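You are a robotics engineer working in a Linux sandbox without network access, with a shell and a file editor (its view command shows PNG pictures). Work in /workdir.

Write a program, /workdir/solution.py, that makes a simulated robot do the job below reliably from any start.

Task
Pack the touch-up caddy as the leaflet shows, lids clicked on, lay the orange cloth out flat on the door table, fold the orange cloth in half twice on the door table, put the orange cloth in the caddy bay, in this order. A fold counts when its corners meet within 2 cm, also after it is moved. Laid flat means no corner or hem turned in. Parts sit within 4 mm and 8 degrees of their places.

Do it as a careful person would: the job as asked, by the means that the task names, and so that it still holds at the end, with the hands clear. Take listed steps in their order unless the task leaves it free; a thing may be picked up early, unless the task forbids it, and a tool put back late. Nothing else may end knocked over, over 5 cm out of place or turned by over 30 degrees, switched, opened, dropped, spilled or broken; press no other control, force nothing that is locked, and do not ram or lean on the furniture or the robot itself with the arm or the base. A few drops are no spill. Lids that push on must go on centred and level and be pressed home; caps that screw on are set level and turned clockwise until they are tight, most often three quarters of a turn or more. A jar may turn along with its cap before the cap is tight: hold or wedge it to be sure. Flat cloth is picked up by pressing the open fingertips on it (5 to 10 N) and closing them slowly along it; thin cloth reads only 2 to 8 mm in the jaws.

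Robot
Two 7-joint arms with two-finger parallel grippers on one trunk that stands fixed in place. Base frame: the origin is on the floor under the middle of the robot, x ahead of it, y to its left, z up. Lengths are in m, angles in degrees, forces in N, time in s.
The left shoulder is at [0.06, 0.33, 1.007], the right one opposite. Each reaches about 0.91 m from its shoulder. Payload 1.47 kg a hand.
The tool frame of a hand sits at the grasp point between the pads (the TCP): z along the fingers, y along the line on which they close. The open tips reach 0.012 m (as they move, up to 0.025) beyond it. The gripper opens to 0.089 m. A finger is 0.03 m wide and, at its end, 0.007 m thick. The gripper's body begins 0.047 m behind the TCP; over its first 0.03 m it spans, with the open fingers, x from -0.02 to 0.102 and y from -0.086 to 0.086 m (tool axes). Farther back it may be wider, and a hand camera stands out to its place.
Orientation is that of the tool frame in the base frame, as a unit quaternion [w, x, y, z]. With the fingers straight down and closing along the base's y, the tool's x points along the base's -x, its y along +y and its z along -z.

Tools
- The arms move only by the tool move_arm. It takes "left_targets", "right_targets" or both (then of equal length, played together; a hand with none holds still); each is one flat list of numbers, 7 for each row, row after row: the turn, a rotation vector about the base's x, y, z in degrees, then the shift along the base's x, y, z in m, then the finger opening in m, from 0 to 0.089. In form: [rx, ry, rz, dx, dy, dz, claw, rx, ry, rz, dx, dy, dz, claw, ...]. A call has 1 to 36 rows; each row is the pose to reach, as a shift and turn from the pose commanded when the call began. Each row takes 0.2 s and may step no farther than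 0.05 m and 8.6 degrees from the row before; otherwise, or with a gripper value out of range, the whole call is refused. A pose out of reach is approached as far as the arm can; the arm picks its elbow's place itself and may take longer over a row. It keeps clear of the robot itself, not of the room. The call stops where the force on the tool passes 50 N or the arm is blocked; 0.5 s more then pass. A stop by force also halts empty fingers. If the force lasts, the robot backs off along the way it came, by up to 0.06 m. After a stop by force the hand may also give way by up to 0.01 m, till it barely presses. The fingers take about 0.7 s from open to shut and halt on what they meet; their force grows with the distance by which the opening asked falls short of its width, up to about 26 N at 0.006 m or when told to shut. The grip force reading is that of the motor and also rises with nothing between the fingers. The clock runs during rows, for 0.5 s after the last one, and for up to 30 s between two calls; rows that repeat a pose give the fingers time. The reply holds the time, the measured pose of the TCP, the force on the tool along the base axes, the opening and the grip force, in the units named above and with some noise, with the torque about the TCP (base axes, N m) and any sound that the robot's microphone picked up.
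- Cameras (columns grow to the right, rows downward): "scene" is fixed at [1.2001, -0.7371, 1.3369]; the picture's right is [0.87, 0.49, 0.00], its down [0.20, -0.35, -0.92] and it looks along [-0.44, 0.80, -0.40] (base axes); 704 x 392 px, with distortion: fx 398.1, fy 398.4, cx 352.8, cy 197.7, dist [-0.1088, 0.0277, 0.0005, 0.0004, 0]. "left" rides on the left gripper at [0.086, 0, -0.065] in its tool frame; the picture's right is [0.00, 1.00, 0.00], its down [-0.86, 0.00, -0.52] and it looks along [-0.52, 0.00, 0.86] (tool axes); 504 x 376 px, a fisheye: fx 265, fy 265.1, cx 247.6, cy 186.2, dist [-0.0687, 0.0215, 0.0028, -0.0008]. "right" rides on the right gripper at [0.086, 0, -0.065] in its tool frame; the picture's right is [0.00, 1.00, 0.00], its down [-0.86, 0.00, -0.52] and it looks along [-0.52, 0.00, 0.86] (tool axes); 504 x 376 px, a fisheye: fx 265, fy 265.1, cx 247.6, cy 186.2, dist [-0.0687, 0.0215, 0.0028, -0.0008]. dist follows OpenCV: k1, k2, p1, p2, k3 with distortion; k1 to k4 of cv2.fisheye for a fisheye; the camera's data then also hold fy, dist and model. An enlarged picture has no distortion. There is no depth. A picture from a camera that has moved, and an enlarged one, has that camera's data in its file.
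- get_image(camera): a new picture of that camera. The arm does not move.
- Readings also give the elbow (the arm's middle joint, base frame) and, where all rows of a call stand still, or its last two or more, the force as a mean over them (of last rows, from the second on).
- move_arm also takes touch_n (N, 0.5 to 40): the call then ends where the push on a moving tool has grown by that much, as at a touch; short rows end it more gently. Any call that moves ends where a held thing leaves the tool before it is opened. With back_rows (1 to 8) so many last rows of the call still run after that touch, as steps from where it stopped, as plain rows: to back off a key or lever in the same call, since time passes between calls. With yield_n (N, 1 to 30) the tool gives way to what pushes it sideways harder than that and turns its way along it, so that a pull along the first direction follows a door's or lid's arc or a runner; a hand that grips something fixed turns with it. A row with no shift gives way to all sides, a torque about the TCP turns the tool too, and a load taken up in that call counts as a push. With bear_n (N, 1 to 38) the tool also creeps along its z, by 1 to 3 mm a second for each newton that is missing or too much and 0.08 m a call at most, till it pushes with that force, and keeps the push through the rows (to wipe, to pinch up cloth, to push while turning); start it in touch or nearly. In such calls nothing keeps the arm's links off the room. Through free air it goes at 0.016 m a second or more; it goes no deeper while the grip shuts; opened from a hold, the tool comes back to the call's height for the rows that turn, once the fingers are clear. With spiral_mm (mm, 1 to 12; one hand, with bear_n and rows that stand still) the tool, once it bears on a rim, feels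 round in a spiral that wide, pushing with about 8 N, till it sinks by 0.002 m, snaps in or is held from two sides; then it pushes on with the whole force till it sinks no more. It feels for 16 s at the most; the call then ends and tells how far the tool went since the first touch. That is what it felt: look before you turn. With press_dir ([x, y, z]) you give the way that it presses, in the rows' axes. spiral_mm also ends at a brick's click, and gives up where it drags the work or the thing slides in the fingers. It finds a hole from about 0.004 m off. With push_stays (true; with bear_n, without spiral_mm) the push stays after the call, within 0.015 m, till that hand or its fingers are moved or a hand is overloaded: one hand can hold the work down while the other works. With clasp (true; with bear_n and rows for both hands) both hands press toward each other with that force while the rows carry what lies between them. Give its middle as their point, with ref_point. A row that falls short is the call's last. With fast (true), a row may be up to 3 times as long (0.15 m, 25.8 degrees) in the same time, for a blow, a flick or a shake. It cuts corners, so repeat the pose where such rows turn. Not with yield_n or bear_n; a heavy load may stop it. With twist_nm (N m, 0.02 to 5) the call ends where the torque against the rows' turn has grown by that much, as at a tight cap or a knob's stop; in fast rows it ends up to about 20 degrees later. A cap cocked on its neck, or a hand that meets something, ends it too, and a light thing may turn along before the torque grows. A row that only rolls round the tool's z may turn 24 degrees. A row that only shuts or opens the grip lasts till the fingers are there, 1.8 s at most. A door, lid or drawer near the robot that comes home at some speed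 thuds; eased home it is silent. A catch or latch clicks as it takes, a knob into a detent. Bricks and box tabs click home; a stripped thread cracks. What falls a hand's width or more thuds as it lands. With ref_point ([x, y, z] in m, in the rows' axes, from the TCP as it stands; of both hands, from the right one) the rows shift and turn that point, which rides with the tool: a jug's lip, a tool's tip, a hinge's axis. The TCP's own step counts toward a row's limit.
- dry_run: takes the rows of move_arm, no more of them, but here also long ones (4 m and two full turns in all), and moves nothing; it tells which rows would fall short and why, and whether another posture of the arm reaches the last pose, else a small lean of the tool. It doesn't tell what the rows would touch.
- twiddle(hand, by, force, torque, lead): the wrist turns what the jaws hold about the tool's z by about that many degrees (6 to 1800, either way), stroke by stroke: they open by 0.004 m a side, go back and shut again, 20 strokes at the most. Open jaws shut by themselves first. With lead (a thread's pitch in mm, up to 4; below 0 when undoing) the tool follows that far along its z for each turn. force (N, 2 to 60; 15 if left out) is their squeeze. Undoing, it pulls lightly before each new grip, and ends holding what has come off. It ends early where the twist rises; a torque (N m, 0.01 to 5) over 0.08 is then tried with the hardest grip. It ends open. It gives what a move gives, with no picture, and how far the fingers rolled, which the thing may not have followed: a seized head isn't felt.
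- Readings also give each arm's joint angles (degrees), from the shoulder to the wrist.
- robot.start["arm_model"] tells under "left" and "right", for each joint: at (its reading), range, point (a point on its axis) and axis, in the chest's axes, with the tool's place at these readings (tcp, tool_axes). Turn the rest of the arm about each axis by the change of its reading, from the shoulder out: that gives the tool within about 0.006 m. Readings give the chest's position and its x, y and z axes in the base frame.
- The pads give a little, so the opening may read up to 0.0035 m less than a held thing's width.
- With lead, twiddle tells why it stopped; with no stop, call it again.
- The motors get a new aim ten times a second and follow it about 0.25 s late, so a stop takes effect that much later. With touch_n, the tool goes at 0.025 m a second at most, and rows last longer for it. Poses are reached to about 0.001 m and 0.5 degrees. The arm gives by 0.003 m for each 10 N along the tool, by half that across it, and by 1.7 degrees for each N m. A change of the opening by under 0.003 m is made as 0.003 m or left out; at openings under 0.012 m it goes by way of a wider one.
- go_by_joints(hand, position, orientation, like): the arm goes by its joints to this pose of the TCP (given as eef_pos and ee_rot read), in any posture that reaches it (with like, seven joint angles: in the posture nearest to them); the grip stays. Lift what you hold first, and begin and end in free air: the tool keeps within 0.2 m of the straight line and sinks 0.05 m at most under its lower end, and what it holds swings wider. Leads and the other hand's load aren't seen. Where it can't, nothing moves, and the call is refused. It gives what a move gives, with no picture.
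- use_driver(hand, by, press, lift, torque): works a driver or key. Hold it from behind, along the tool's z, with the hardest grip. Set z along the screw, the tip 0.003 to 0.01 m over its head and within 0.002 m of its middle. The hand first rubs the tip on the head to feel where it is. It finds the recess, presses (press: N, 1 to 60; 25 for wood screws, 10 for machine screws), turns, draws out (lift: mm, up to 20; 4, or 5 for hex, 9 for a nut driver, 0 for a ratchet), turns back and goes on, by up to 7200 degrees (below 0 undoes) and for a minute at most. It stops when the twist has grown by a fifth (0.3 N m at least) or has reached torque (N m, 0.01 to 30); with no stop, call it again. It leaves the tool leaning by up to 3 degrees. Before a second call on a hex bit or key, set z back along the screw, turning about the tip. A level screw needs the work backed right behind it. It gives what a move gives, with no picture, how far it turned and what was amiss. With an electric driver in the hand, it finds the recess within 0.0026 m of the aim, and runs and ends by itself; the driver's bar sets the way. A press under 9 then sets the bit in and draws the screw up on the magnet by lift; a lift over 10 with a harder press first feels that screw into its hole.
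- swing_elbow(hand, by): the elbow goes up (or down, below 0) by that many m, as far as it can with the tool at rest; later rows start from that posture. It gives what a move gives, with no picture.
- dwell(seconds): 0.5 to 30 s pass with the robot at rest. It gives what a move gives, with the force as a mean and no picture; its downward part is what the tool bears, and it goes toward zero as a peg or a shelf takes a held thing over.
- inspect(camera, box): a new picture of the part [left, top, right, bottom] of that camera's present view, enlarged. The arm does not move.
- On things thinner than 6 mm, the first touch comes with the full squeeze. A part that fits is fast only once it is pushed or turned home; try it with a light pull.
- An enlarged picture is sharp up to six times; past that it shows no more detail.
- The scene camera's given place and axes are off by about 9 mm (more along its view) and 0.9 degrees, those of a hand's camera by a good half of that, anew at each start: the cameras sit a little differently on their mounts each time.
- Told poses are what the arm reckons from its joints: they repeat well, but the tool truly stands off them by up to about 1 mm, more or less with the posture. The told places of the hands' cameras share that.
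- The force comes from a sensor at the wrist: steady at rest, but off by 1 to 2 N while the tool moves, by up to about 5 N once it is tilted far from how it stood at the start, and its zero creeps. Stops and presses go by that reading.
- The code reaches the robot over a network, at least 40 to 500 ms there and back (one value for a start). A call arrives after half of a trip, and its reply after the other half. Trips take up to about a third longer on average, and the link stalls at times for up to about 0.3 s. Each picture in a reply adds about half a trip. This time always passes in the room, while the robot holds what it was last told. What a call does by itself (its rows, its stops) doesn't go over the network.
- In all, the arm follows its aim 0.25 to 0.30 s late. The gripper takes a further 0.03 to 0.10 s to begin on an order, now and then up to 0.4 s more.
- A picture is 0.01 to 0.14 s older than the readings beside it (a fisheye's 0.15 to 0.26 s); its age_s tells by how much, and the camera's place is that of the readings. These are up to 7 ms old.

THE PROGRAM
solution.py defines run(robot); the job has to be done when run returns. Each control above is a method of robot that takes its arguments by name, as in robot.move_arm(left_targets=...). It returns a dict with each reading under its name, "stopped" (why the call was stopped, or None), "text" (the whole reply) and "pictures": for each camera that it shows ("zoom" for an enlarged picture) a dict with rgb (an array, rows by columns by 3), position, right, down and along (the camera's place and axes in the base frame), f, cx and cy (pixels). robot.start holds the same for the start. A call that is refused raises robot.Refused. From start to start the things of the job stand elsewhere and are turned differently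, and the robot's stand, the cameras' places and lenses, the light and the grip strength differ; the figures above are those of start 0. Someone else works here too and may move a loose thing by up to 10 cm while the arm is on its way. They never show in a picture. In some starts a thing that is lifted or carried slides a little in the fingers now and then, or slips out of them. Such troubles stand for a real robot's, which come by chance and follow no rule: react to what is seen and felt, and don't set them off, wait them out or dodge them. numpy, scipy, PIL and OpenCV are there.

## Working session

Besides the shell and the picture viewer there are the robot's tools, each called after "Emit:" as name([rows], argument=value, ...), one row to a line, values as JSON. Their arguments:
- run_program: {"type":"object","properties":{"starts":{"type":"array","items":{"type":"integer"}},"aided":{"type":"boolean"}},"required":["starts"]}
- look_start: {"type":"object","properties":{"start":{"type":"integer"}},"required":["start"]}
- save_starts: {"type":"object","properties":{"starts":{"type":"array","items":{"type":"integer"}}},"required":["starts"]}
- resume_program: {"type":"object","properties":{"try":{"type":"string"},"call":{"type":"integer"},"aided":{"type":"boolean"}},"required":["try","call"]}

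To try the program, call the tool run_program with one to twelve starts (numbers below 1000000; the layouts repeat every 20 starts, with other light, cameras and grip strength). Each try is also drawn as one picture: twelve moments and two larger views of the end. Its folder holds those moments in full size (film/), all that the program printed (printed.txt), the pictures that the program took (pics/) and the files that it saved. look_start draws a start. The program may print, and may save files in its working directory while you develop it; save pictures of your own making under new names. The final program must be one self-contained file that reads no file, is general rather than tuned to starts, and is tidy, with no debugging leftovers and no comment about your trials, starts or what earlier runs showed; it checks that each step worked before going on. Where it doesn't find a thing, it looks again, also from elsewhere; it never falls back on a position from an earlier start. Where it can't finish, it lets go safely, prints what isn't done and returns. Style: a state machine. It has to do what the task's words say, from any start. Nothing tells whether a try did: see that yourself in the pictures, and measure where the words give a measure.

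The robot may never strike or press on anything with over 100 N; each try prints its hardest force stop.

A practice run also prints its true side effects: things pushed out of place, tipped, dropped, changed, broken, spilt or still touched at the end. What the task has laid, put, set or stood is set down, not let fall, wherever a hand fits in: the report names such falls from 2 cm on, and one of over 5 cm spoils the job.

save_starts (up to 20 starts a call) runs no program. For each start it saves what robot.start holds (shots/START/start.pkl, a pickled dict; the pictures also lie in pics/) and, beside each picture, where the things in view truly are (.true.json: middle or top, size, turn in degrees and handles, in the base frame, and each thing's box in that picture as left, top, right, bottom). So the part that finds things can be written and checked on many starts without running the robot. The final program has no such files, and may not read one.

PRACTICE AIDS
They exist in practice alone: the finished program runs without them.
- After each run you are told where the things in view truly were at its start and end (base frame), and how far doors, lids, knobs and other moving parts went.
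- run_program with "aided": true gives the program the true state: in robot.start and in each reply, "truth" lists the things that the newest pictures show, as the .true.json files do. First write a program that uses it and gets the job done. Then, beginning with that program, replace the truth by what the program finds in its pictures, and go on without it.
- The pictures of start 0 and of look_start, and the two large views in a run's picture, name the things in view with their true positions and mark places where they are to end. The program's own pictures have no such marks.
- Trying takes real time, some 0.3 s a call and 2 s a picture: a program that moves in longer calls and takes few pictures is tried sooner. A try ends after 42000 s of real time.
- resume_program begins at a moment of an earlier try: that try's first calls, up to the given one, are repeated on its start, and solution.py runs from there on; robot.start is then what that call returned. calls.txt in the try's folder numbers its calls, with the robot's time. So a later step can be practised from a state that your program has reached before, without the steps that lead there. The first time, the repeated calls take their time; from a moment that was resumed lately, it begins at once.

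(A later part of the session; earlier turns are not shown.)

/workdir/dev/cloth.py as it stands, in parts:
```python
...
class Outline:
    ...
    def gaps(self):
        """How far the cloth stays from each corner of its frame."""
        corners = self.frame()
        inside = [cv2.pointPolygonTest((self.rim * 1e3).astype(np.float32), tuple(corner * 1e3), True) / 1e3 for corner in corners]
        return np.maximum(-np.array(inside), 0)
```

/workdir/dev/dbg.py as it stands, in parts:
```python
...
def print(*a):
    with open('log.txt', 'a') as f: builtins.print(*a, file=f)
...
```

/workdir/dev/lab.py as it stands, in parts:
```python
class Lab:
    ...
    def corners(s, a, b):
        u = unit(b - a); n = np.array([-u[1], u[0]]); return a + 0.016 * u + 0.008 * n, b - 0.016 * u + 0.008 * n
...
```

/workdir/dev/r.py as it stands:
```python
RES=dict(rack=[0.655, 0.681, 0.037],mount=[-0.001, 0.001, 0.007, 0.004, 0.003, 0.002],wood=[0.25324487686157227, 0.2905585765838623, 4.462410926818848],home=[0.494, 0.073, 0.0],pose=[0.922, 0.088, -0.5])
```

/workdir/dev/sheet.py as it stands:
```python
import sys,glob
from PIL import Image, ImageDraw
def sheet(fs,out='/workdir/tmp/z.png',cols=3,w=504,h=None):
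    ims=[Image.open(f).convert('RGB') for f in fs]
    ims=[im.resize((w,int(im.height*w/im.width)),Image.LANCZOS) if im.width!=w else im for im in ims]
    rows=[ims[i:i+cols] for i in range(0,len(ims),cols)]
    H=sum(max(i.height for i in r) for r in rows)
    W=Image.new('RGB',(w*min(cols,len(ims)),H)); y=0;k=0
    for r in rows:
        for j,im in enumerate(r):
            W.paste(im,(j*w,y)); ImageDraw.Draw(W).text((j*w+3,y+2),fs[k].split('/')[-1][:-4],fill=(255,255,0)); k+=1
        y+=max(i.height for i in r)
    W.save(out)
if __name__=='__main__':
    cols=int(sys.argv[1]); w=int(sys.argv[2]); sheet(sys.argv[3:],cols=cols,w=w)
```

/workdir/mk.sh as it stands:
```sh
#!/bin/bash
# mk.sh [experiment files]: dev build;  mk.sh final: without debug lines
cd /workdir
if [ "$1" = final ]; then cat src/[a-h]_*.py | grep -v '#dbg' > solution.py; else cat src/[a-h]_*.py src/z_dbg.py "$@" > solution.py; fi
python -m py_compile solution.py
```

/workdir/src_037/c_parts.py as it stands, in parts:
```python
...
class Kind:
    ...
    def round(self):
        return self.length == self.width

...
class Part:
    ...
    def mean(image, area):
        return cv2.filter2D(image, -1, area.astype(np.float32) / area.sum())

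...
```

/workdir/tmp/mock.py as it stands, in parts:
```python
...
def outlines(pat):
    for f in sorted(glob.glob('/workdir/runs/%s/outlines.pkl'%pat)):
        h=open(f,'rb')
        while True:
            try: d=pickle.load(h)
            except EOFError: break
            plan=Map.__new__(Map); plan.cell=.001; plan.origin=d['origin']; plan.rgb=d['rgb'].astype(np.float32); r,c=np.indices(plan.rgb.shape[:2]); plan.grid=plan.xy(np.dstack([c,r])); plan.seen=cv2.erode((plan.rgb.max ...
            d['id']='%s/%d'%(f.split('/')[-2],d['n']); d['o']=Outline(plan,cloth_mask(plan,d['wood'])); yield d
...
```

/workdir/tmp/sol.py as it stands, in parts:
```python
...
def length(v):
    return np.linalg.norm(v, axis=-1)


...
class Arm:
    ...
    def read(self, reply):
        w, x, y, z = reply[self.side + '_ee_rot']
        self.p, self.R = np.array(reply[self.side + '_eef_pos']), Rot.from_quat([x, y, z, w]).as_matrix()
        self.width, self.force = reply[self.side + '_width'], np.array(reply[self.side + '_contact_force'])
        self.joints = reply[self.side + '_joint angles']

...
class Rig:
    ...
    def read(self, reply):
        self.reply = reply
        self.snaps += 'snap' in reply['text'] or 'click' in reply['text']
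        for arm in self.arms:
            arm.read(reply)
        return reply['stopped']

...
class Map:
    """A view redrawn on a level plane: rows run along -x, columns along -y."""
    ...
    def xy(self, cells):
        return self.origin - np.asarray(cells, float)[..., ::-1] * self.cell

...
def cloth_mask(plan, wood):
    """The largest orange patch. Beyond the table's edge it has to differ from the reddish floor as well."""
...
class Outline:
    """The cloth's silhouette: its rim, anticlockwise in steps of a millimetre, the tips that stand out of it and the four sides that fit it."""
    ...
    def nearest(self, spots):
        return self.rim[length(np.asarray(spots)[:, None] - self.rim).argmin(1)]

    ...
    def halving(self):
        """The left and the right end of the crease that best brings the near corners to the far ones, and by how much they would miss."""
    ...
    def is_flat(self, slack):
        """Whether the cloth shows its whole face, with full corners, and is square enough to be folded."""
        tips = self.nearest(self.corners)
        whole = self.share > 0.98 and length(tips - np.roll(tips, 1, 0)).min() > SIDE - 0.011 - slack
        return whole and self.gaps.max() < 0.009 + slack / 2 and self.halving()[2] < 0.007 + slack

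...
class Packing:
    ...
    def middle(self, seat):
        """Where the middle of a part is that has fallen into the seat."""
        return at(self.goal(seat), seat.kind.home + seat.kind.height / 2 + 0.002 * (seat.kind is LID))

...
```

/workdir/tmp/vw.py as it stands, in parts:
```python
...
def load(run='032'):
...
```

```bash
cd /workdir; cat src/a_motion.py
```

```text
"""Packs the touch-up caddy, lays the orange cloth out, folds it twice and puts it into the caddy's bay.

The job is a state machine: every state is a method that does one step, checks it and returns the next state.
The left hand's camera does all the looking. The leaflet's stand is slid aside for the work with both hands and put back.
Lengths are in metres, angles in degrees.
"""
from collections import Counter
from dataclasses import dataclass
from itertools import islice, permutations, product

import cv2
import numpy as np
from scipy.ndimage import gaussian_filter1d, maximum_filter1d
from scipy.optimize import least_squares
from scipy.spatial.transform import Rotation as Rot

TABLE, TABLE_NEAR, TABLE_FAR = 0.88, 0.37, 1.03
UP = np.array([0.0, 0.0, 1.0])
WIDE = 0.089
HALF_FINGER, FINGERTIP = 0.014, 0.007   # half a finger's width; the thickness of its end
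WRIST_MIDDLE = 35
CAMERA_PLACE = np.array([0.086, 0.0, -0.065])
CAMERA_AXES = np.array([[0.0, 1.0, 0.0], [-0.857, 0.0, -0.515], [-0.515, 0.0, 0.857]]).T


class Trouble(Exception):
    """The job cannot go on."""


# ---------------------------------------------------------------- geometry

def at(xy, z):
    xy = np.asarray(xy, float)[..., :2]
    return np.concatenate([xy, np.broadcast_to(z, xy.shape[:-1])[..., None]], -1)


def along(angle):
    return np.stack([np.cos(np.radians(angle)), np.sin(np.radians(angle))], -1)


def turned(xy, angle):
    return np.asarray(xy, float) @ np.array([along(angle), along(angle + 90)])


def length(v):
    return np.linalg.norm(v, axis=-1)


def unit(v):
    return np.asarray(v, float) / np.maximum(length(v), 1e-9)[..., None]


def cross(a, b):
    return a[..., 0] * b[..., 1] - a[..., 1] * b[..., 0]


def heading(v):
    return float(np.degrees(np.arctan2(v[1], v[0])))


def wrap(angle, period=360.0):
    return (angle + period / 2) % period - period / 2


def placed(pose, xy):
    """Points of a thing's own frame in the base frame; its pose is (x, y, yaw)."""
    return pose[:2] + turned(np.asarray(xy)[..., :2], pose[2])


def own(pose, xy):
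    """Points of the base frame in a thing's own frame."""
    return turned(np.asarray(xy)[..., :2] - pose[:2], -pose[2])


# ---------------------------------------------------------------- arms

def tool(yaw, tilt=0.0):
    """Orientation with the camera's side toward `yaw` and the fingers tilted that way from straight down."""
    return Rot.from_euler('ZY', [yaw, -tilt], degrees=True).as_matrix() @ np.diag([1.0, -1.0, -1.0])


def angles(R):
    """Yaw and tilt of the left hand; the yaw runs through the range that its wrist has at the caddy."""
    yaw = wrap(heading(R[:, 1]) + 90 - WRIST_MIDDLE) + WRIST_MIDDLE
    return np.array([yaw, heading((-R[2, 2], R[:2, 2] @ along(yaw)))])


def tip_length(opening):
    return 0.025 - 2.2 * (opening - 0.012) ** 2


def tip_pose(xy, z, yaw, tilt, opening):
    """Pose that has the fingertips over a spot with their lowest edge at z."""
    R = tool(yaw, tilt)
    return at(xy, z + HALF_FINGER * abs(R[2, 0])) - tip_length(opening) * R[:, 2], R


def clearance(p, R, opening, cloud):
    """Least distance from the hand to the points; below zero where it would hit them."""
    x, y, z = ((cloud - p) @ R).T
    behind = tip_length(opening) - z
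    fingers = np.max([abs(x) - 0.015, abs(y) - opening / 2 - 0.0075 - 0.5 * np.clip(behind, 0, 0.055), -behind], 0)
    body = np.max([abs(x - 0.04) - 0.065, abs(y) - 0.086, z + 0.047], 0)
    wrist = np.max([abs(x) - 0.05, abs(y) - 0.086, z + 0.075], 0)
    joint = np.max([abs(x + 0.035) - 0.085, abs(y) - 0.065, z + 0.21], 0)
    return np.min([fingers, body, wrist, joint])


def rows_between(first, last, step, turn_step):
    """Evenly spaced rows that lead from one row to another; a row holds (position, orientation, opening) for each arm."""
    legs = [(np.subtract(q, p), Rot.from_matrix(S @ R.T).as_rotvec(degrees=True), wide - claw) for (p, R, claw), (q, S, wide) in zip(first, last)]
    count = int(np.ceil(max(max(length(shift) / step, length(turn) / turn_step, 1) for shift, turn, _ in legs)))
    return [[(p + s * shift, Rot.from_rotvec(s * turn, degrees=True).as_matrix() @ R, claw + s * widening)
             for (p, R, claw), (shift, turn, widening) in zip(first, legs)] for s in np.arange(1, count + 1) / count]


def leaning(lean):
    """The turn that makes upright fingers point by so many degrees along x and y."""
    return Rot.from_rotvec([lean[1], -lean[0], 0], degrees=True).as_matrix()


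def carrying(xy, height, yaw, lean=(0.0, 0.0)):
    """Pose with the shut fingertips that high over the table."""
    R = leaning(lean) @ tool(yaw)
    return at(xy, TABLE + height) - tip_length(0) * R[:, 2], R


def one_finger(xy, height, R, claw, side):
    """Pose that has the inner edge of one fingertip, the one on that side, that high over a spot of the table."""
    return at(xy, TABLE + height) - tip_length(claw) * R[:, 2] - np.sign(R[:2, 1] @ side) * claw / 2 * R[:, 1], R, claw


class Arm:
    """One arm's latest readings, and its reach."""

    def __init__(self, side):
        self.side = side
        self.shoulder = np.array([0.06, 0.33 if side == 'left' else -0.33, 1.007])
        self.claw = WIDE
        self.p = self.R = self.width = self.force = self.joints = None

    def read(self, reply):
        w, x, y, z = reply[self.side + '_ee_rot']
        self.p, self.R = np.array(reply[self.side + '_eef_pos']), Rot.from_quat([x, y, z, w]).as_matrix()
        self.width, self.force = reply[self.side + '_width'], np.array(reply[self.side + '_contact_force'])
        self.joints = reply[self.side + '_joint angles']

    def reaches(self, p, R, stretch=0.63):
        to_wrist = p - 0.247 * R[:, 2] - self.shoulder
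        ahead = to_wrist @ R[:, 2]
        return np.hypot(ahead, np.sqrt(to_wrist @ to_wrist - ahead ** 2) - 0.076) < stretch

    def least_tilt(self, xy, z, yaw):
        """The least tilt with which the fingertips reach a spot; 90 if there is none."""
        return next((tilt for tilt in np.arange(0, 60, 2.0) if self.reaches(*tip_pose(xy, z, yaw, tilt, 0.03))), 90.0)

    def within_reach(self, p, R, claw):
        """The pose itself, or with the least outward lean about the fingertips that lets the arm reach it."""
        tips = p + tip_length(claw) * R[:, 2]
        for lean in range(70):
            leant = leaning(lean * unit(tips[:2] - self.shoulder[:2])) @ R
            if self.reaches(tips - tip_length(claw) * leant[:, 2], leant, 0.642):
                return tips - tip_length(claw) * leant[:, 2], leant, claw
        return p, R, claw


class Rig:
    """Moves the arms through poses of the base frame."""

    def __init__(self, robot):
        self.robot = robot
        self.arms = self.left, self.right = Arm('left'), Arm('right')
        self.reply, self.snaps = None, 0
        self.read(robot.start)

    def read(self, reply):
        self.reply = reply
        self.snaps += 'snap' in reply['text'] or 'click' in reply['text']
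        for arm in self.arms:
            arm.read(reply)
        return reply['stopped']

    def move(self, plans, step=0.045, still=0, **options):
        """Each arm of `plans` passes its equally many goals (position, orientation[, opening]), where None keeps a value. Returns why it stopped, if so."""
        aim = [(arm.p, arm.R, arm.claw) for arm in plans]
        track = [aim]
        for goals in zip(*plans.values()):
            last, aim = aim, [[old if new is None else new for old, new in zip(pose, (*goal, None))] for pose, goal in zip(aim, goals)]
            for row in rows_between(last, aim, step, 8):
                track += rows_between(track[-1], [arm.within_reach(*pose) for arm, pose in zip(plans, row)], 0.048, 8.4)
        track = track[1:] + track[-1:] * still
        for first in range(0, len(track), 36):
            part, rows = dict(zip(plans, zip(*track[first:first + 36]))), {}
            for arm, poses in part.items():
                arm.claw = poses[-1][2]
                rows[arm.side + '_targets'] = [float(v) for p, R, claw in poses for v in (
                    *Rot.from_matrix(R @ arm.R.T).as_rotvec(degrees=True), *(p - arm.p), np.clip(claw, 0, WIDE))]
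            stopped = self.read(self.robot.move_arm(**rows, **options))
            dbg_move(self, part, options)  #dbg
            if stopped:
                return stopped
            if 'bear_n' not in options and any(length(arm.p - poses[-1][0]) > 0.012 for arm, poses in part.items()):
                return 'fell short'
        return None

    def go(self, arm, *goals, **options):
        return self.move({arm: goals}, **options)

    def swing(self, arm, p, R, like):
        """Goes to a pose in the posture nearest to these joint angles. False if the robot finds no way there."""
        x, y, z, w = Rot.from_matrix(R).as_quat()
        try:
            return not self.read(self.robot.go_by_joints(hand=arm.side, position=[float(v) for v in p], orientation=[w, x, y, z], like=like))
        except self.robot.Refused:
            dbg('  swing refused', arm.side, arm.joints)  #dbg
            return False

    def raise_elbow(self, arm):
        """With the hand in free air, brings an elbow that has wandered to one side back on top."""
        base, shoulder, roll, elbow, _, wrist, hand = arm.joints
        if abs(roll) > 22:
            dbg('  elbow', arm.side, arm.joints)  #dbg
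            self.swing(arm, arm.p, arm.R, [base + roll, shoulder, 0, elbow, 0, wrist, hand])
            dbg('  ->', arm.joints)  #dbg
```

```bash
cd /workdir; cat > tmp/cs.py <<'EOF'
import re,glob,pickle,numpy as np,sys
from collections import defaultdict
T=defaultdict(list)
for R in sorted(glob.glob('/workdir/runs/03[047]_start*')):
    O={}
    try:
        h=open(R+'/outlines.pkl','rb')
        while True: d=pickle.load(h); O[d['n']]=d['C']
    except (EOFError,OSError): pass
    prev=None; acts=[]
    for l in open(R+'/log.txt'):
        if l.startswith('taut'): p=l.split(); acts.append(p[1][:4]+p[2][0])
        elif l.startswith(('stroke','one hand','folded')): acts.append('x')
        elif l.startswith('SEE'):
            m=re.match(r'SEE (\d+) (\S+) (.*?) t (\S+) share (\S+)',l); n=int(m[1]); sh=float(m[5])
            if n not in O: continue
            C=O[n]
            def miss(C):
                out=[]
                for i in range(4):
                    a,b=C[i-1,:2],C[(i+1)%4,:2]
                    out.append((0.62-np.linalg.norm(C[i,:2]-a)-np.linalg.norm(C[i,:2]-b))*1e3)
                return np.array(out)
            cur=(sh,C,miss(C),n)
            if prev and len(acts)==1 and acts[0]!='x' and prev[0]>.9 and sh>.85:
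                i=prev[2].argmax()
                if prev[2][i]>16:
                    far=C[i,0]>C[:,0].mean(); held=far==(acts[0][-1]=='F')
                    top=(prev[1][i,2]-.88)>.0035
                    T[('top' if top else 'under','held' if held else 'trail',acts[0][-1])].append('%d>%d'%(prev[2][i],cur[2][i]))
            prev=cur; acts=[]
for k,v in sorted(T.items()): print(k,len(v),' '.join(v))
EOF
python tmp/cs.py
```

```text
('top', 'held', 'F') 3 41>31 31>12 92>91
('top', 'trail', 'F') 25 39>39 40>40 36>11 29>24 25>24 30>13 37>33 33>29 29>27 113>20 20>13 36>-3 42>47 39>33 23>29 29>24 24>20 40>35 35>33 33>31 31>30 25>26 91>38 38>41 16>15
('under', 'held', 'F') 18 23>12 30>12 54>37 32>53 60>30 80>113 22>24 43>12 47>29 56>36 68>97 90>86 79>10 41>19 25>9 35>5 24>12 27>30
('under', 'trail', 'F') 24 43>17 77>4 31>90 81>5 48>0 79>9 64>-2 35>10 102>20 24>31 53>0 40>14 30>1 24>5 22>-1 30>-1 28>-1 101>40 29>1 109>23 23>8 55>30 72>3 30>6
('under', 'trail', 'T') 1 86>104
```

```bash
cd /workdir; cat > tmp/cs2.py <<'EOF'
import re,glob,pickle,numpy as np,sys
for R in sorted(glob.glob('/workdir/runs/03[03]_start*')):
    O={}
    try:
        h=open(R+'/outlines.pkl','rb')
        while True: d=pickle.load(h); O[d['n']]=d['C']
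    except (EOFError,OSError): pass
    prev=None; acts=[]
    for l in open(R+'/log.txt'):
        if l.startswith(('taut','one hand','folded')): acts.append('x')
        elif l.startswith('stroke'): acts.append('s')
        elif l.startswith('SEE'):
            m=re.match(r'SEE (\d+) (\S+) (.*?) t (\S+) share (\S+)',l); n=int(m[1]); sh=float(m[5])
            if n not in O: continue
            C=O[n]; ms=np.array([(0.62-np.linalg.norm(C[i,:2]-C[i-1,:2])-np.linalg.norm(C[i,:2]-C[(i+1)%4,:2]))*1e3 for i in range(4)])
            cur=(sh,C,ms,n)
            if prev and acts and 'x' not in acts:
                i=prev[2].argmax()
                if prev[2][i]>16 and prev[1][i,2]-.88>.0035: print(R[-12:],prev[3],'%d>%d z %d>%d'%(prev[2][i],ms[i],prev[1][i,2]*1e3-880,C[i,2]*1e3-880),'moved',((C-prev[1])[:,:2]*1e3).round().astype(int).tolist(),i)
            prev=cur; acts=[]
EOF
python tmp/cs2.py
```

```text
/030_start21 15 21>9 z 22>15 moved [[17, 20], [30, 20], [21, 22], [9, 18]] 3
/030_start26 12 25>8 z 18>17 moved [[19, -22], [4, -25], [-1, -22], [5, -19]] 0
/030_start30 5 41>39 z 16>14 moved [[-32, 30], [-29, 34], [-36, 31], [-36, 33]] 3
/030_start30 11 90>81 z 4>3 moved [[39, 34], [43, 30], [34, 28], [40, 28]] 2
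/030_start30 13 24>24 z 8>8 moved [[50, -56], [47, -65], [60, -62], [60, -56]] 3
/030_start39 18 58>48 z 5>1 moved [[-33, -38], [-40, -37], [-27, -33], [-29, -35]] 1
033_start116 32 31>36 z 4>5 moved [[1, -35], [20, -22], [12, -16], [0, -17]] 1
033_start116 33 36>20 z 5>5 moved [[-17, 10], [-33, -4], [-34, -15], [-14, -23]] 1
033_start117 8 74>85 z 8>5 moved [[-4, 36], [18, 32], [22, 23], [1, 25]] 1
033_start117 9 85>84 z 5>8 moved [[27, 30], [42, 30], [43, 53], [28, 56]] 1
033_start117 17 38>38 z 13>6 moved [[12, -15], [-29, -23], [-27, -26], [5, -24]] 2
033_start117 22 42>159 z 10>1 moved [[149, -24], [80, 114], [22, 182], [185, 169]] 1
033_start118 7 56>69 z 4>5 moved [[66, 45], [37, 59], [25, 50], [59, 42]] 3
033_start120 10 47>17 z 31>13 moved [[-9, 20], [-27, -22], [21, -9], [16, 3]] 1
033_start120 13 52>35 z 16>15 moved [[-23, 22], [-27, -1], [-20, -18], [-25, -30]] 1
033_start120 27 46>68 z 4>1 moved [[-2, -3], [-10, 2], [2, -15], [1, -24]] 2
033_start121 5 19>23 z 9>9 moved [[5, 18], [7, 0], [-14, -15], [-9, 12]] 0
033_start124 31 23>17 z 6>3 moved [[17, 17], [24, 12], [10, 11], [17, 20]] 3
```

```bash
cd /workdir; grep -hE '^SEE.*check_' runs/037_start3{00,02,03,05,07,09,14,18}/log.txt | sed -E 's/ t [0-9.]+//; s/ d \[[^]]*\]//' | cut -c1-140; grep -h -B3 '^folded' runs/037_start3{05,07,09}/log.txt | grep -E '^(pinch|folded)' | cut -c1-150; python dev/sheet.py 5 400 runs/037_start305/see{06,07,08,12,13}.png runs/037_start307/see{08,09,10,21,22}.png runs/037_start309/see{09,10,11}.png runs/037_start314/see{19,25}.png
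```

```text
SEE 11 check_first_fold None share 0.507 sides [152. 312. 157. 314.] gaps [2. 2. 8. 3.] 0.5 z [1. 1. 3. 1.]
SEE 17 check_second_fold None share 0.261 sides [157. 157. 160. 157.] gaps [3. 3. 3. 2.] 0.27 z [ 1.  1.  1. 12.]
SEE 23 check_bay None share 0.262 sides [156. 157. 161. 157.] gaps [1. 2. 7. 3.] 0.27 z [ 6.  6.  6. 17.]
SEE 15 check_first_fold None share 0.519 sides [318. 153. 314. 160.] gaps [5. 1. 2. 9.] 0.5 z [1. 1. 7. 1.]
SEE 21 check_second_fold None share 0.264 sides [158. 160. 157. 160.] gaps [3. 2. 3. 3.] 0.26 z [ 1.  1.  5. 13.]
SEE 27 check_bay None share 0.261 sides [155. 157. 159. 160.] gaps [1. 2. 4. 2.] 0.27 z [ 6.  6.  9. 17.]
SEE 7 check_first_fold None share 0.520 sides [316. 159. 314. 156.] gaps [6. 3. 2. 4.] 0.49 z [5. 2. 1. 1.]
SEE 13 check_second_fold None share 0.264 sides [160. 158. 158. 158.] gaps [2. 2. 4. 4.] 0.26 z [3. 2. 1. 6.]
SEE 19 check_bay None share 0.261 sides [154. 156. 159. 159.] gaps [1. 1. 6. 2.] 0.27 z [ 8.  7.  6. 11.]
SEE 8 check_first_fold None share 0.504 sides [158. 313. 154. 318.] gaps [ 3. 23.  4.  9.] 0.49 z [1. 1. 1. 3.]
SEE 13 check_first_fold None share 0.523 sides [320. 160. 313. 157.] gaps [8. 3. 4. 4.] 0.5 z [1. 1. 1. 3.]
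SEE 19 check_second_fold None share 0.261 sides [158. 159. 156. 155.] gaps [3. 1. 3. 3.] 0.25 z [8. 1. 2. 3.]
SEE 25 check_bay None share 0.262 sides [156. 158. 159. 158.] gaps [3. 3. 4. 2.] 0.27 z [14.  6.  7.  9.]
SEE 10 check_first_fold None share 0.513 sides [318. 150. 311. 162.] gaps [ 4.  0.  1. 14.] 0.49 z [1. 2. 4. 1.]
SEE 22 check_first_fold None share 0.510 sides [318. 149. 314. 158.] gaps [7. 3. 3. 7.] 0.5 z [ 1. 12. 10.  1.]
SEE 28 check_second_fold None share 0.263 sides [158. 158. 159. 158.] gaps [3. 2. 4. 3.] 0.26 z [15.  7.  8.  1.]
SEE 34 check_bay None share 0.262 sides [156. 160. 159. 157.] gaps [2. 4. 4. 1.] 0.26 z [19. 12. 14.  6.]
SEE 11 check_first_fold None share 0.490 sides [319. 136. 309. 166.] gaps [4. 5. 6. 8.] 0.48 z [4. 5. 1. 1.]
SEE 13 check_first_fold None share 0.522 sides [159. 315. 158. 316.] gaps [3. 2. 5. 6.] 0.49 z [1. 9. 1. 1.]
SEE 19 check_second_fold None share 0.264 sides [160. 156. 157. 160.] gaps [2. 1. 2. 6.] 0.27 z [ 5.  3.  1. 13.]
SEE 25 check_bay None share 0.263 sides [156. 155. 161. 160.] gaps [1. 1. 6. 3.] 0.27 z [11. 10.  6. 18.]
SEE 6 check_first_fold None share 0.517 sides [154. 313. 158. 318.] gaps [2. 3. 5. 3.] 0.49 z [8. 2. 1. 1.]
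SEE 12 check_second_fold None share 0.264 sides [158. 158. 157. 161.] gaps [2. 2. 2. 2.] 0.27 z [1. 3. 1. 2.]
SEE 18 check_bay None share 0.265 sides [153. 157. 163. 161.] gaps [1. 2. 6. 2.] 0.27 z [6. 8. 6. 6.]
pinch None [([0.577, 0.269], 91, 0, 0.002), ([0.583, -0.018], 91, 0, 0.002)]
folded 0.002 0.002
pinch None [([0.575, 0.27], 90, 0, 0.002), ([0.574, -0.014], 90, 0, 0.002)]
folded 0.002 0.002
folded 0.0023 0.002
pinch None [([0.575, 0.265], 91, 0, 0.002), ([0.579, -0.019], 91, 0, 0.002)]
folded 0.002 0.002
pinch None [([0.581, 0.264], 88, 0, 0.002), ([0.571, -0.02], 88, 0, 0.002)]
folded 0.002 0.002
folded 0.0023 0.002
pinch None [([0.573, 0.151], 91, 0, 0.0021), ([0.579, -0.134], 91, 0, 0.0021)]
folded 0.0021 0.0021
```

View /workdir/tmp/z.png

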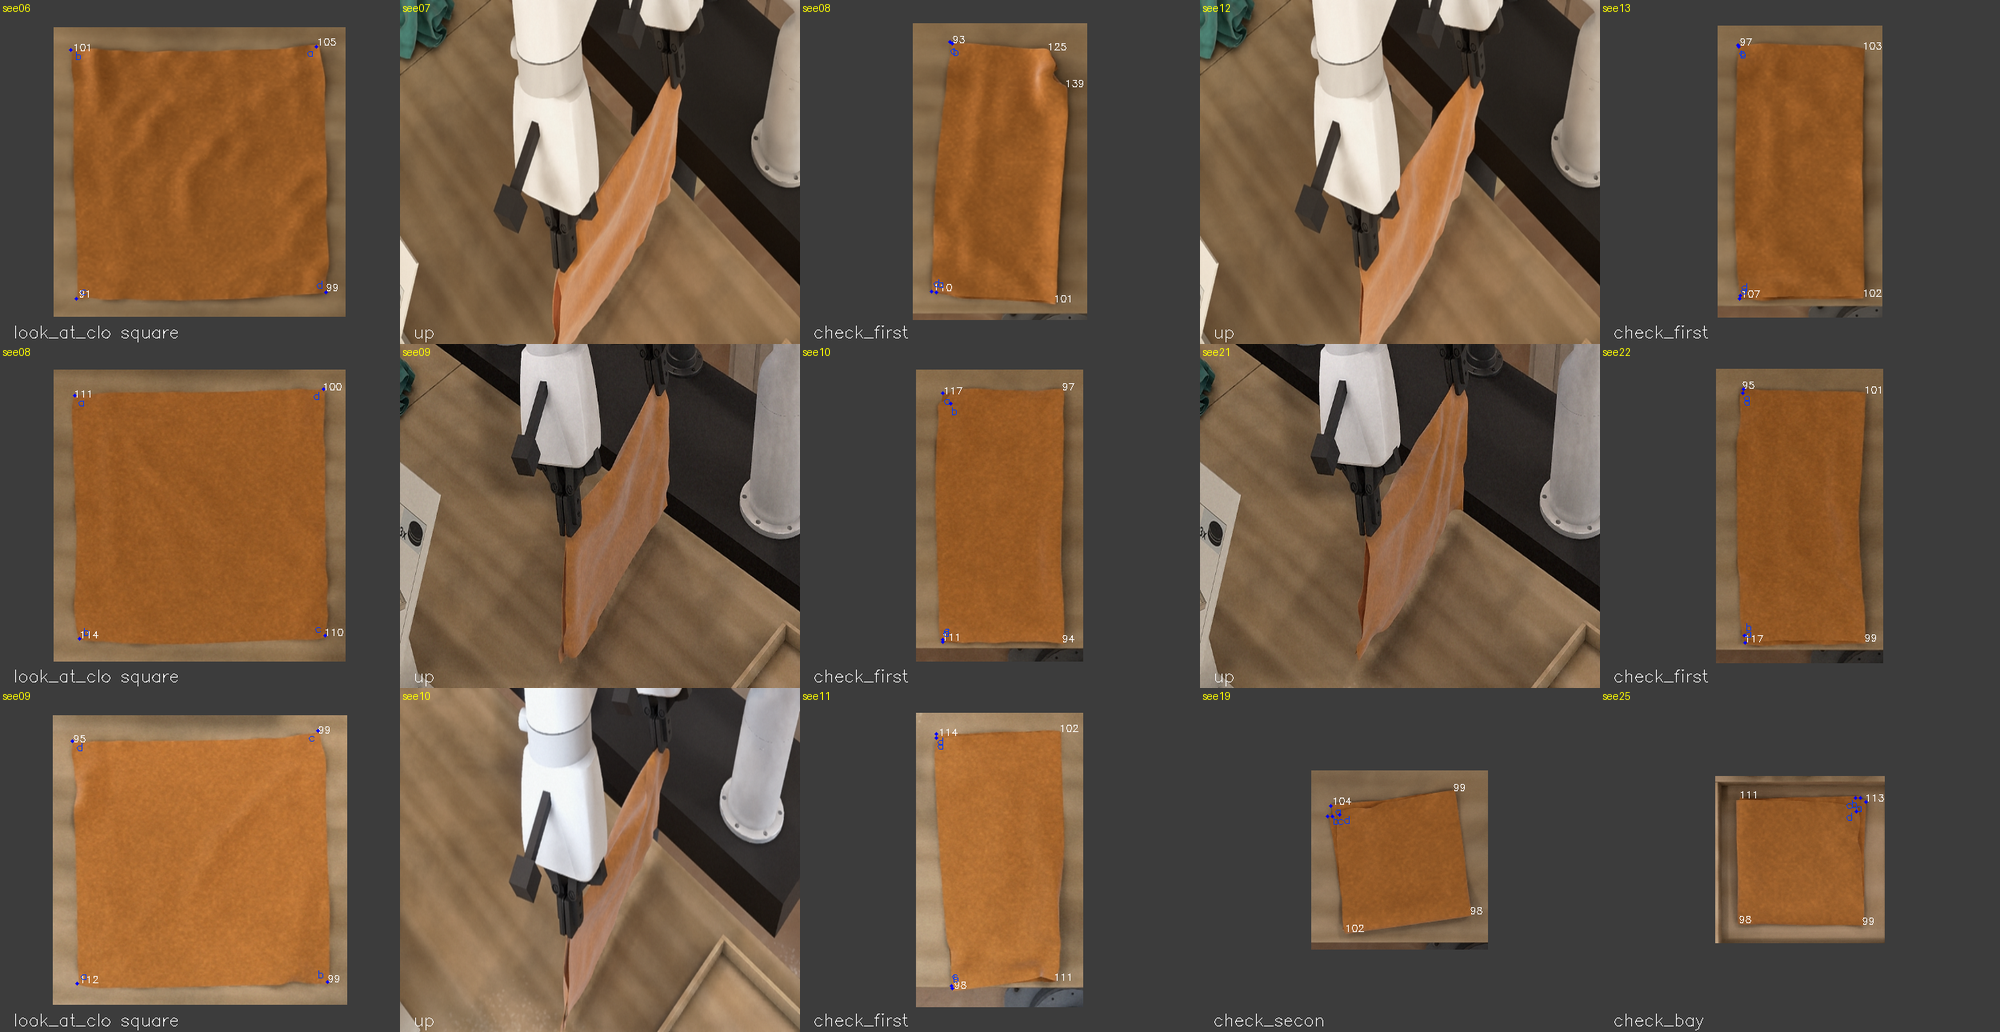

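```bash
cd /workdir; grep -n -B6 -A6 'force on the tool pass' runs/037_start302/log.txt | cut -c1-230; grep -B2 -A2 'force on the tool pass' runs/037_start302/joints.txt | cut -c1-260; python - <<'EOF'
import re,glob,pickle,numpy as np
Z=[]
for R in sorted(glob.glob('/workdir/runs/03[47]_start*')):
    O={}
    try:
        h=open(R+'/outlines.pkl','rb')
        while True: d=pickle.load(h); O[d['n']]=d['C']
    except (EOFError,OSError): pass
    a=None
    for l in open(R+'/log.txt'):
        if l.startswith('taut'): a=l.split()[2]
        elif l.startswith('SEE'):
            m=re.match(r'SEE (\d+) (\S+) (.*?) t (\S+) share (\S+)',l)
            if a=='False' and float(m[5])>.985:
                C=O[int(m[1])]; c=C[:,:2]-C[:,:2].mean(0); Z.append([(C[(c@v).argmax(),2]-.88)*1e3 for v in ((1,1),(1,-1),(-1,1),(-1,-1))])
            a=None
Z=np.array(Z); print(len(Z),'FL FR NL NR'); print(np.percentile(Z,[25,50,75,90],axis=0).round(1))
EOF
```

```text
131-one hand [ 0.528 -0.096] 115 15 90.0
132-> look_at_cloth 479.0
133-SEE 7 look_at_cloth one hand t 482.3 share 0.358 sides [387. 109. 375. 152.] gaps [17. 40. 45. 46.] 0.36 d [137. 403. 163. 269.  64. 246.] z [ 1.  1. 12.  2.]
134-> lay_anew 482.3
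135-pinch None [([0.588, 0.158], 25, 0, 0.0015)]
136-one hand [0.573 0.191] 110 17 0.0
137:  !move 501.2 {'left': array([  0., -23., -16.])} ['row 4 (left hand): the force on the tool passed its limit at 63 N (the readings are from after the stop); the commanded pose is now the measured one']
138-> look_at_cloth 502.7
139-SEE 8 look_at_cloth one hand t 505.3 share 0.445 sides [298. 205. 383.  72.] gaps [ 3. 47. 15. 22.] 0.45 d [212. 347. 262. 226. 152.  87.] z [5. 1. 1. 1.]
140-> lay_from_both_hands 505.3
141-pinch None [([0.588, 0.267], 8, 0, 0.002), ([0.633, -0.043], 8, 0, 0.002)]
142-taut diagonal True 0.309 0.002 0.002
143-> look_at_cloth 527.5
494.6 lay_anew ('l', array([ 0.575, -0.166,  1.354]), [38, 26, 11, 44, -7, 56, 47]) 
499.9 lay_anew ('l', array([0.591, 0.28 , 0.915]), [5, 15, 0, 107, 0, 58, 5]) 
501.2 lay_anew ('l', array([0.59 , 0.281, 0.906]), [5, 15, 0, 108, 0, 57, 6]) ['row 4 (left hand): the force on the tool passed its limit at 63 N (the readings are from after the stop); the commanded pose is now the measured one']
502.7 lay_anew ('l', array([0.591, 0.28 , 1.01 ]), [5, 11, 0, 96, 0, 73, 6]) 
505.3 look_at_cloth ('l', array([0.471, 0.059, 1.263]), [20, -7, 19, 83, -14, 83, 38]) ('r', array([ 0.42 , -0.341,  1.17 ]), [34, -49, -21, 130, -25, 68, 19]) 
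82 FL FR NL NR
[[ 1.   1.   1.   1. ]
 [ 2.5  1.   1.   3. ]
 [ 5.8  5.   6.  10. ]
 [ 8.9  8.  12.9 12. ]]
```

```bash
cd /workdir; python - <<'EOF'
import re,glob,pickle,numpy as np
for R in sorted(glob.glob('/workdir/runs/03[047]_start*')):
    O={}
    try:
        h=open(R+'/outlines.pkl','rb')
        while True: d=pickle.load(h); O[d['n']]=d['C']
    except (EOFError,OSError): pass
    a=None; out=[]
    for l in open(R+'/log.txt'):
        if l.startswith('taut'): a=l.split()[2]
        elif l.startswith('SEE'):
            m=re.match(r'SEE (\d+) (\S+) (.*?) t (\S+) share (\S+) sides \[(.*?)\] gaps \[(.*?)\]',l)
            if a=='False' and float(m[5])>.94:
                C=O[int(m[1])]; ms=np.array([(0.62-np.linalg.norm(C[i,:2]-C[i-1,:2])-np.linalg.norm(C[i,:2]-C[(i+1)%4,:2]))*1e3 for i in range(4)]); i=ms.argmax()
                if ms[i]>20 and C[i,0]<C[:,0].mean() and C[i,2]>.8835: out.append('%s:t%.0f m%d z%d'%(m[1],float(m[4]),ms[i],C[i,2]*1e3-880))
            a=None
    if out: print(R[-12:],' | '.join(out[:4]))
EOF
cat dev/res.py dev/x15.py; ls runs/037_start301/pics | head -5; head -5 runs/037_start301/calls.txt | cut -c1-200
```

```text
/030_start21 15:t366 m21 z22
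/030_start30 5:t167 m41 z16
034_start200 43:t689 m36 z31 | 46:t780 m25 z9
034_start201 5:t1275 m30 z6
034_start204 37:t684 m33 z10 | 38:t712 m29 z10 | 39:t738 m27 z4
034_start206 28:t459 m20 z19
034_start210 35:t596 m39 z21
034_start212 29:t587 m29 z9 | 30:t619 m24 z9 | 31:t645 m20 z9
037_start301 8:t803 m40 z22 | 9:t833 m35 z22 | 10:t862 m33 z22 | 11:t890 m31 z22
037_start308 8:t1089 m38 z11
037_start309 22:t846 m53 z27
# res.py RUN START TIME: constants for a resume harness -> dev/r.py
import sys,re,pickle,numpy as np
R=f'/workdir/runs/{sys.argv[1]}_start{sys.argv[2]}'; L=open(R+'/log.txt').read().split('\n')
num=lambda s:[float(v) for v in s.split()]
rack,mount=[num(g) for g in re.findall(r'\[([^\]]*)\]',[l for l in L if l.startswith('rack [')][0])]
stands=[num(re.search(r'\[([^\]]*)\]',l)[1]) for l in L if l.startswith('stand [')]
wood=pickle.load(open(R+'/outlines.pkl','rb'))['wood'].tolist()
parked=[s for s in stands if s[0]>.85] or [[.925,stands[0][1]+.015,0]]
open('/workdir/dev/r.py','w').write(f'RES=dict(rack={rack},mount={mount},wood={wood},home={stands[0]},pose={parked[0]})\n')
print(open('/workdir/dev/r.py').read())
import traceback, time
def run(robot):
    t0 = time.time(); job = Job(robot); dbg_begin(job, None); F = job.folding
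    job.rack, job.eye.mount, job.wood, job.standing.home, job.standing.pose = (np.array(RES[k]) for k in ('rack', 'mount', 'wood', 'home', 'pose'))
    for arm in job.rig.arms:
        if arm.width < 0.02: arm.claw = 0
    state = getattr(F, FIRST)
    while state and state.__name__ not in STOP:
        dbg_state(job, state)
        if state.__name__ == 'stow': job.rack = np.array([0.68, F.y + 0.16, 0.0])
        state = state()
    dbg('END', state and state.__name__, round((time.time() - t0) / 60))
000_left.json
000_left.png
000_right.json
000_right.png
000_scene.json
1 1.9 s move_arm
2 6.3 s go_by_joints
3 10.8 s go_by_joints
4 12.0 s move_arm
5 12.3 s inspect
```

```bash
cd /workdir; cat > tmp/sd.py <<'EOF'
import re,glob,pickle,numpy as np
from collections import defaultdict
T=defaultdict(list)
for R in sorted(glob.glob('/workdir/runs/03[47]_start*')):
    prev=None; last='?'; kind=None
    for l in open(R+'/log.txt'):
        if l.startswith('pinch'): P=np.array([eval(x) for x in re.findall(r'\((\[[^\]]*\])',l)])
        elif l.startswith('taut'):
            p=l.split(); d=P[0]-P[1]; side=('near' if p[2]=='True' else 'far') if abs(d[1])>abs(d[0]) else ('left' if p[2]=='True' else 'right'); kind=p[1][:4]+p[2][0]
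        elif l.startswith(('one hand','folded')): kind='x'; side=''
        elif l.startswith('SEE'):
            sh=float(re.search(r'share (\S+)',l)[1])
            if kind and kind.startswith('squa') and prev<=.93: T[(last[-1],side)].append('%.2f>%.2f'%(prev,sh))
            if kind: last=kind
            prev=sh; kind=None
for k,v in sorted(T.items()): print(k,len(v),' '.join(v))
EOF
python tmp/sd.py; grep -m1 '^rack \[' runs/030_start30/log.txt; grep -n -m8 SEE runs/030_start30/log.txt | cut -c1-130; awk '$2>160 && $2<172' runs/030_start30/calls.txt | cut -c1-60
```

```text
('F', 'far') 13 0.78>0.79 0.79>0.77 0.77>0.70 0.89>0.83 0.88>1.01 0.70>0.74 0.74>0.74 0.74>0.73 0.73>0.77 0.82>0.81 0.81>0.81 0.81>0.82 0.82>0.79
('F', 'left') 2 0.80>0.91 0.77>0.98
('F', 'near') 2 0.91>0.91 0.75>0.94
('F', 'right') 14 0.89>1.01 0.91>0.99 0.79>0.98 0.93>1.01 0.78>1.01 0.82>0.99 0.91>0.99 0.84>1.01 0.84>1.01 0.89>0.97 0.73>0.85 0.85>1.00 0.78>0.70 0.78>0.82
('T', 'far') 1 0.91>0.91
('T', 'left') 2 0.88>0.97 0.83>0.99
('T', 'right') 2 0.71>0.99 0.76>0.98
('x', 'near') 2 0.77>0.88 0.70>0.83
rack [ 0.655  0.681 -0.033] [ 0.002  0.005 -0.009 -0.01  -0.     0.002] 1.0055999999999998
8:SEE 0 find_heap None t 38.4 share 0.284 sides [183. 111. 233. 158.] gaps [14. 15. 19. 26.] 0.28 d [101. 123. 127.  78. 225. 219.
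12:SEE 1 find_heap one hand t 64.1 share 0.664 sides [281. 226. 341. 252.] gaps [48. 15. 41. 27.] 0.65 d [170. 110. 261. 192. 399.
23:SEE 2 look_at_cloth one hand t 92.6 share 0.664 sides [288. 234. 339. 248.] gaps [58. 15. 38. 22.] 0.65 d [170. 110. 261. 192. 
30:SEE 3 look_at_cloth one hand t 118.1 share 0.567 sides [198. 388. 200. 262.] gaps [35. 39. 19. 48.] 0.56 d [243.  82. 133. 253.
35:SEE 4 look_at_cloth diagonal t 141.9 share 0.507 sides [306. 282. 299. 273.] gaps [193.  15.   1.  22.] 0.5 d [251.  53. 250. 3
40:SEE 5 look_at_cloth hem t 167.0 share 1.001 sides [317. 314. 307. 306.] gaps [27.  4.  4.  3.] 0.98 d [307. 440. 290. 308. 402.
44:SEE 6 look_at_cloth hem t 182.4 share 1.005 sides [315. 316. 306. 305.] gaps [22.  1.  3.  4.] 0.98 d [310. 438. 293. 305. 407.
49:SEE 7 look_at_cloth square t 208.1 share 0.985 sides [319. 320. 308. 297.] gaps [25.  5. 34.  4.] 0.97 d [284. 441. 293. 237. 3
71 162.9 s move_arm
72 164.1 s move_arm
73 167.0 s move_arm
74 167.2 s inspect
75 167.4 s inspect
76 170.8 s move_arm
```

```bash
cd /workdir; ./mk.sh; cp solution.py tmp/sol.py; cat > tmp/sd2.py <<'EOF'
from mock import *
import re
from collections import defaultdict
T=defaultdict(list)
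for R in sorted(glob.glob('/workdir/runs/03[47]_start*')):
    L=open(R+'/log.txt').read().split('\n'); want={int(l.split()[1]) for l in L if l.startswith('SEE') and float(re.search(r'share (\S+)',l)[1])>.93}
    D={}
    if not want: continue
    h=open(R+'/outlines.pkl','rb')
    while True:
        try: d=pickle.load(h)
        except EOFError: break
        if d['n'] in want:
            plan=Map.__new__(Map); plan.cell=.001; plan.origin=d['origin']; plan.rgb=d['rgb'].astype(np.float32); r,c=np.indices(plan.rgb.shape[:2]); plan.grid=plan.xy(np.dstack([c,r])); plan.seen=cv2.erode((plan.rgb.max(2)>0).astype(np.uint8),np.ones((7,7),np.uint8))>0
            o=Outline(plan,cloth_mask(plan,d['wood'])); far=o.corners[:,0]>o.middle[0]; tips=o.nearest(o.corners)
            D[d['n']]=('OK' if o.is_flat(.002) else 'F' if o.gaps[far].max()>.01 else 'N' if o.gaps[~far].max()>.01 else 'S' if o.halving()[2]>.009 else 'w', o.gaps[far].max()*1e3,o.gaps[~far].max()*1e3,o.halving()[2]*1e3,length(tips-np.roll(tips,1,0)).min()*1e3)
    prev=None; last='?'; kind=None
    for l in L:
        if l.startswith('pinch'): P=np.array([eval(x) for x in re.findall(r'\((\[[^\]]*\])',l)])
        elif l.startswith('taut'):
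            p=l.split(); d=P[0]-P[1]; side=('near' if p[2]=='True' else 'far') if abs(d[1])>abs(d[0]) else ('left' if p[2]=='True' else 'right'); kind=p[1][:4]+p[2][0]
        elif l.startswith(('one hand','folded')): kind='x'; side=''
        elif l.startswith('SEE'):
            cur=D.get(int(l.split()[1]))
            if kind and kind.startswith('squa') and prev and last[-1]=='F': T[(prev[0],side)].append((cur[0] if cur else 'X')+('(%d>%d)'%(prev[3],cur[3]) if cur and prev[0] in 'Sw' else ''))
            if kind: last=kind
            prev=cur; kind=None
for k,v in sorted(T.items()): print(k,len(v),' '.join(v))
EOF
cd tmp; python sd2.py
```

```text
('F', 'far') 5 N F X F OK
('F', 'right') 27 OK F X F OK F F N OK F OK OK F N OK N OK F S F OK N F S OK F S
('N', 'far') 17 F N F N N OK F N w N N N OK N N N N
('N', 'right') 5 F F N N OK
('OK', 'far') 1 N
('OK', 'right') 1 w
('S', 'far') 5 S(16>10) w(10>7) OK(12>7) X S(11>14)
('S', 'right') 2 OK(14>6) F(11>38)
('w', 'far') 4 OK(3>3) w(7>4) N(2>5) OK(7>3)
('w', 'right') 3 X OK(6>5) S(3>11)
```

```bash
cd /workdir; cat > tmp/cs3.py <<'EOF'
import re,glob,pickle,numpy as np,sys
from collections import defaultdict
T=defaultdict(list); N=defaultdict(int)
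for R in sorted(glob.glob('/workdir/runs/03[47]_start*')):
    O={}
    try:
        h=open(R+'/outlines.pkl','rb')
        while True: d=pickle.load(h); O[d['n']]=d['C']
    except (EOFError,OSError): pass
    prev=None; acts=[]
    for l in open(R+'/log.txt'):
        if l.startswith('taut'): p=l.split(); acts.append(p[1][:4]+p[2][0]); taut=p[3]
        elif l.startswith('pinch'): P=np.array([eval(x) for x in re.findall(r'\((\[[^\]]*\])',l)])
        elif l.startswith(('stroke','one hand','folded')): acts.append('x')
        elif l.startswith('SEE'):
            m=re.match(r'SEE (\d+) (\S+) (.*?) t (\S+) share (\S+)',l); n=int(m[1]); sh=float(m[5])
            if n not in O: continue
            C=O[n]; ms=np.array([(0.62-np.linalg.norm(C[i,:2]-C[i-1,:2])-np.linalg.norm(C[i,:2]-C[(i+1)%4,:2]))*1e3 for i in range(4)])
            # own shortfall: solve m_i = 2 s_i + s_(i-1) + s_(i+1) roughly by peak picking
            cur=(sh,C,ms,n)
            if prev and acts==['squaF'] and prev[0]>.93:
                d=P[0]-P[1]; side='far' if abs(d[1])>abs(d[0]) else 'right'
                c=C[:,:2]-C[:,:2].mean(0); i=ms.argmax(); role=('F' if c[i,0]>0 else 'N')+('L' if c[i,1]>0 else 'R'); N[side]+=1
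                if ms[i]>20 and ms[i]>prev[2][i]+12: T[(side,role)].append('%s/%d:%d>%d z%d>%d t%s'%(R[-3:],n,prev[2][i],ms[i],prev[1][i,2]*1e3-880,C[i,2]*1e3-880,taut[1:]))
            prev=cur; acts=[]
print(dict(N))
for k,v in sorted(T.items()): print(k,len(v),' | '.join(v))
EOF
python tmp/cs3.py
```

```text
{'right': 42, 'far': 35}
('far', 'FL') 3 206/27:80>113 z3>16 t.168 | 210/37:63>103 z3>4 t.205 | 308/9:4>80 z1>1 t.207
('far', 'FR') 3 204/10:18>32 z1>1 t.225 | 206/29:0>22 z1>1 t.223 | 317/14:6>21 z8>8 t.225
('right', 'FL') 5 200/45:17>30 z1>1 t.226 | 204/8:53>102 z2>1 t.229 | 204/11:32>53 z1>1 t.222 | 210/34:31>56 z1>1 t.212 | 309/16:12>102 z1>1 t.208
('right', 'FR') 1 210/36:31>68 z1>1 t.223
('right', 'NL') 2 200/47:12>32 z1>1 t.223 | 202/12:7>79 z1>1 t.207
```

```bash
cd /workdir; cat tmp/fc.py | head -20; cd tmp; python fc.py check_second_fold '03[4-7]_*' 2>&1 | cut -c1-150 | tail -30;  python fc.py check_bay '03[4-7]_*' 2>&1 | cut -c1-150 | tail -24
```

```text
import sys,glob,pickle,numpy as np
sys.path.insert(0,'/workdir/tmp'); import sol as S
for R in sorted(sum([glob.glob('/workdir/runs/%s_start*'%r) for r in sys.argv[2:]],[])):
    try: L=[l.split() for l in open(R+'/log.txt') if l.startswith('SEE')]; h=open(R+'/outlines.pkl','rb')
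    except OSError: continue
    O={}
    while True:
        try: d=pickle.load(h); O[d['n']]=d
        except EOFError: break
    for l in L:
        if l[2]!=sys.argv[1]: continue
        d=O[int(l[1])]; p=S.Map.__new__(S.Map); p.rgb=d['rgb'].astype(np.float32); p.origin=d['origin']; p.cell=.001
        p.grid=p.xy(np.dstack(np.indices(p.rgb.shape[:2])[::-1])); p.seen=np.ones(p.rgb.shape[:2],bool)
        o=S.Outline(p,S.cloth_mask(p,d['wood'])); C=d['C']; k=(o.corners@(1,1)).argmax()
        D=np.linalg.norm(C[:,None]-C,axis=2); sp=D.max() if l[2]!='check_first_fold' else np.sort(D,1)[:,1].max()
        print(R[-12:].replace('_start',' '),l[1].rjust(2),'S %3d'%(sp*1e3),'share %.3f'%o.share,'sides(far,left,near,right)',np.roll(o.sides*1e3,-k).round().astype(int),'gaps(FL,NL,NR,FR)',np.roll(o.gaps*1e3,-k).round().astype(int),'box',(np.ptp(o.rim,axis=0)*1e3).round().astype(int))
```

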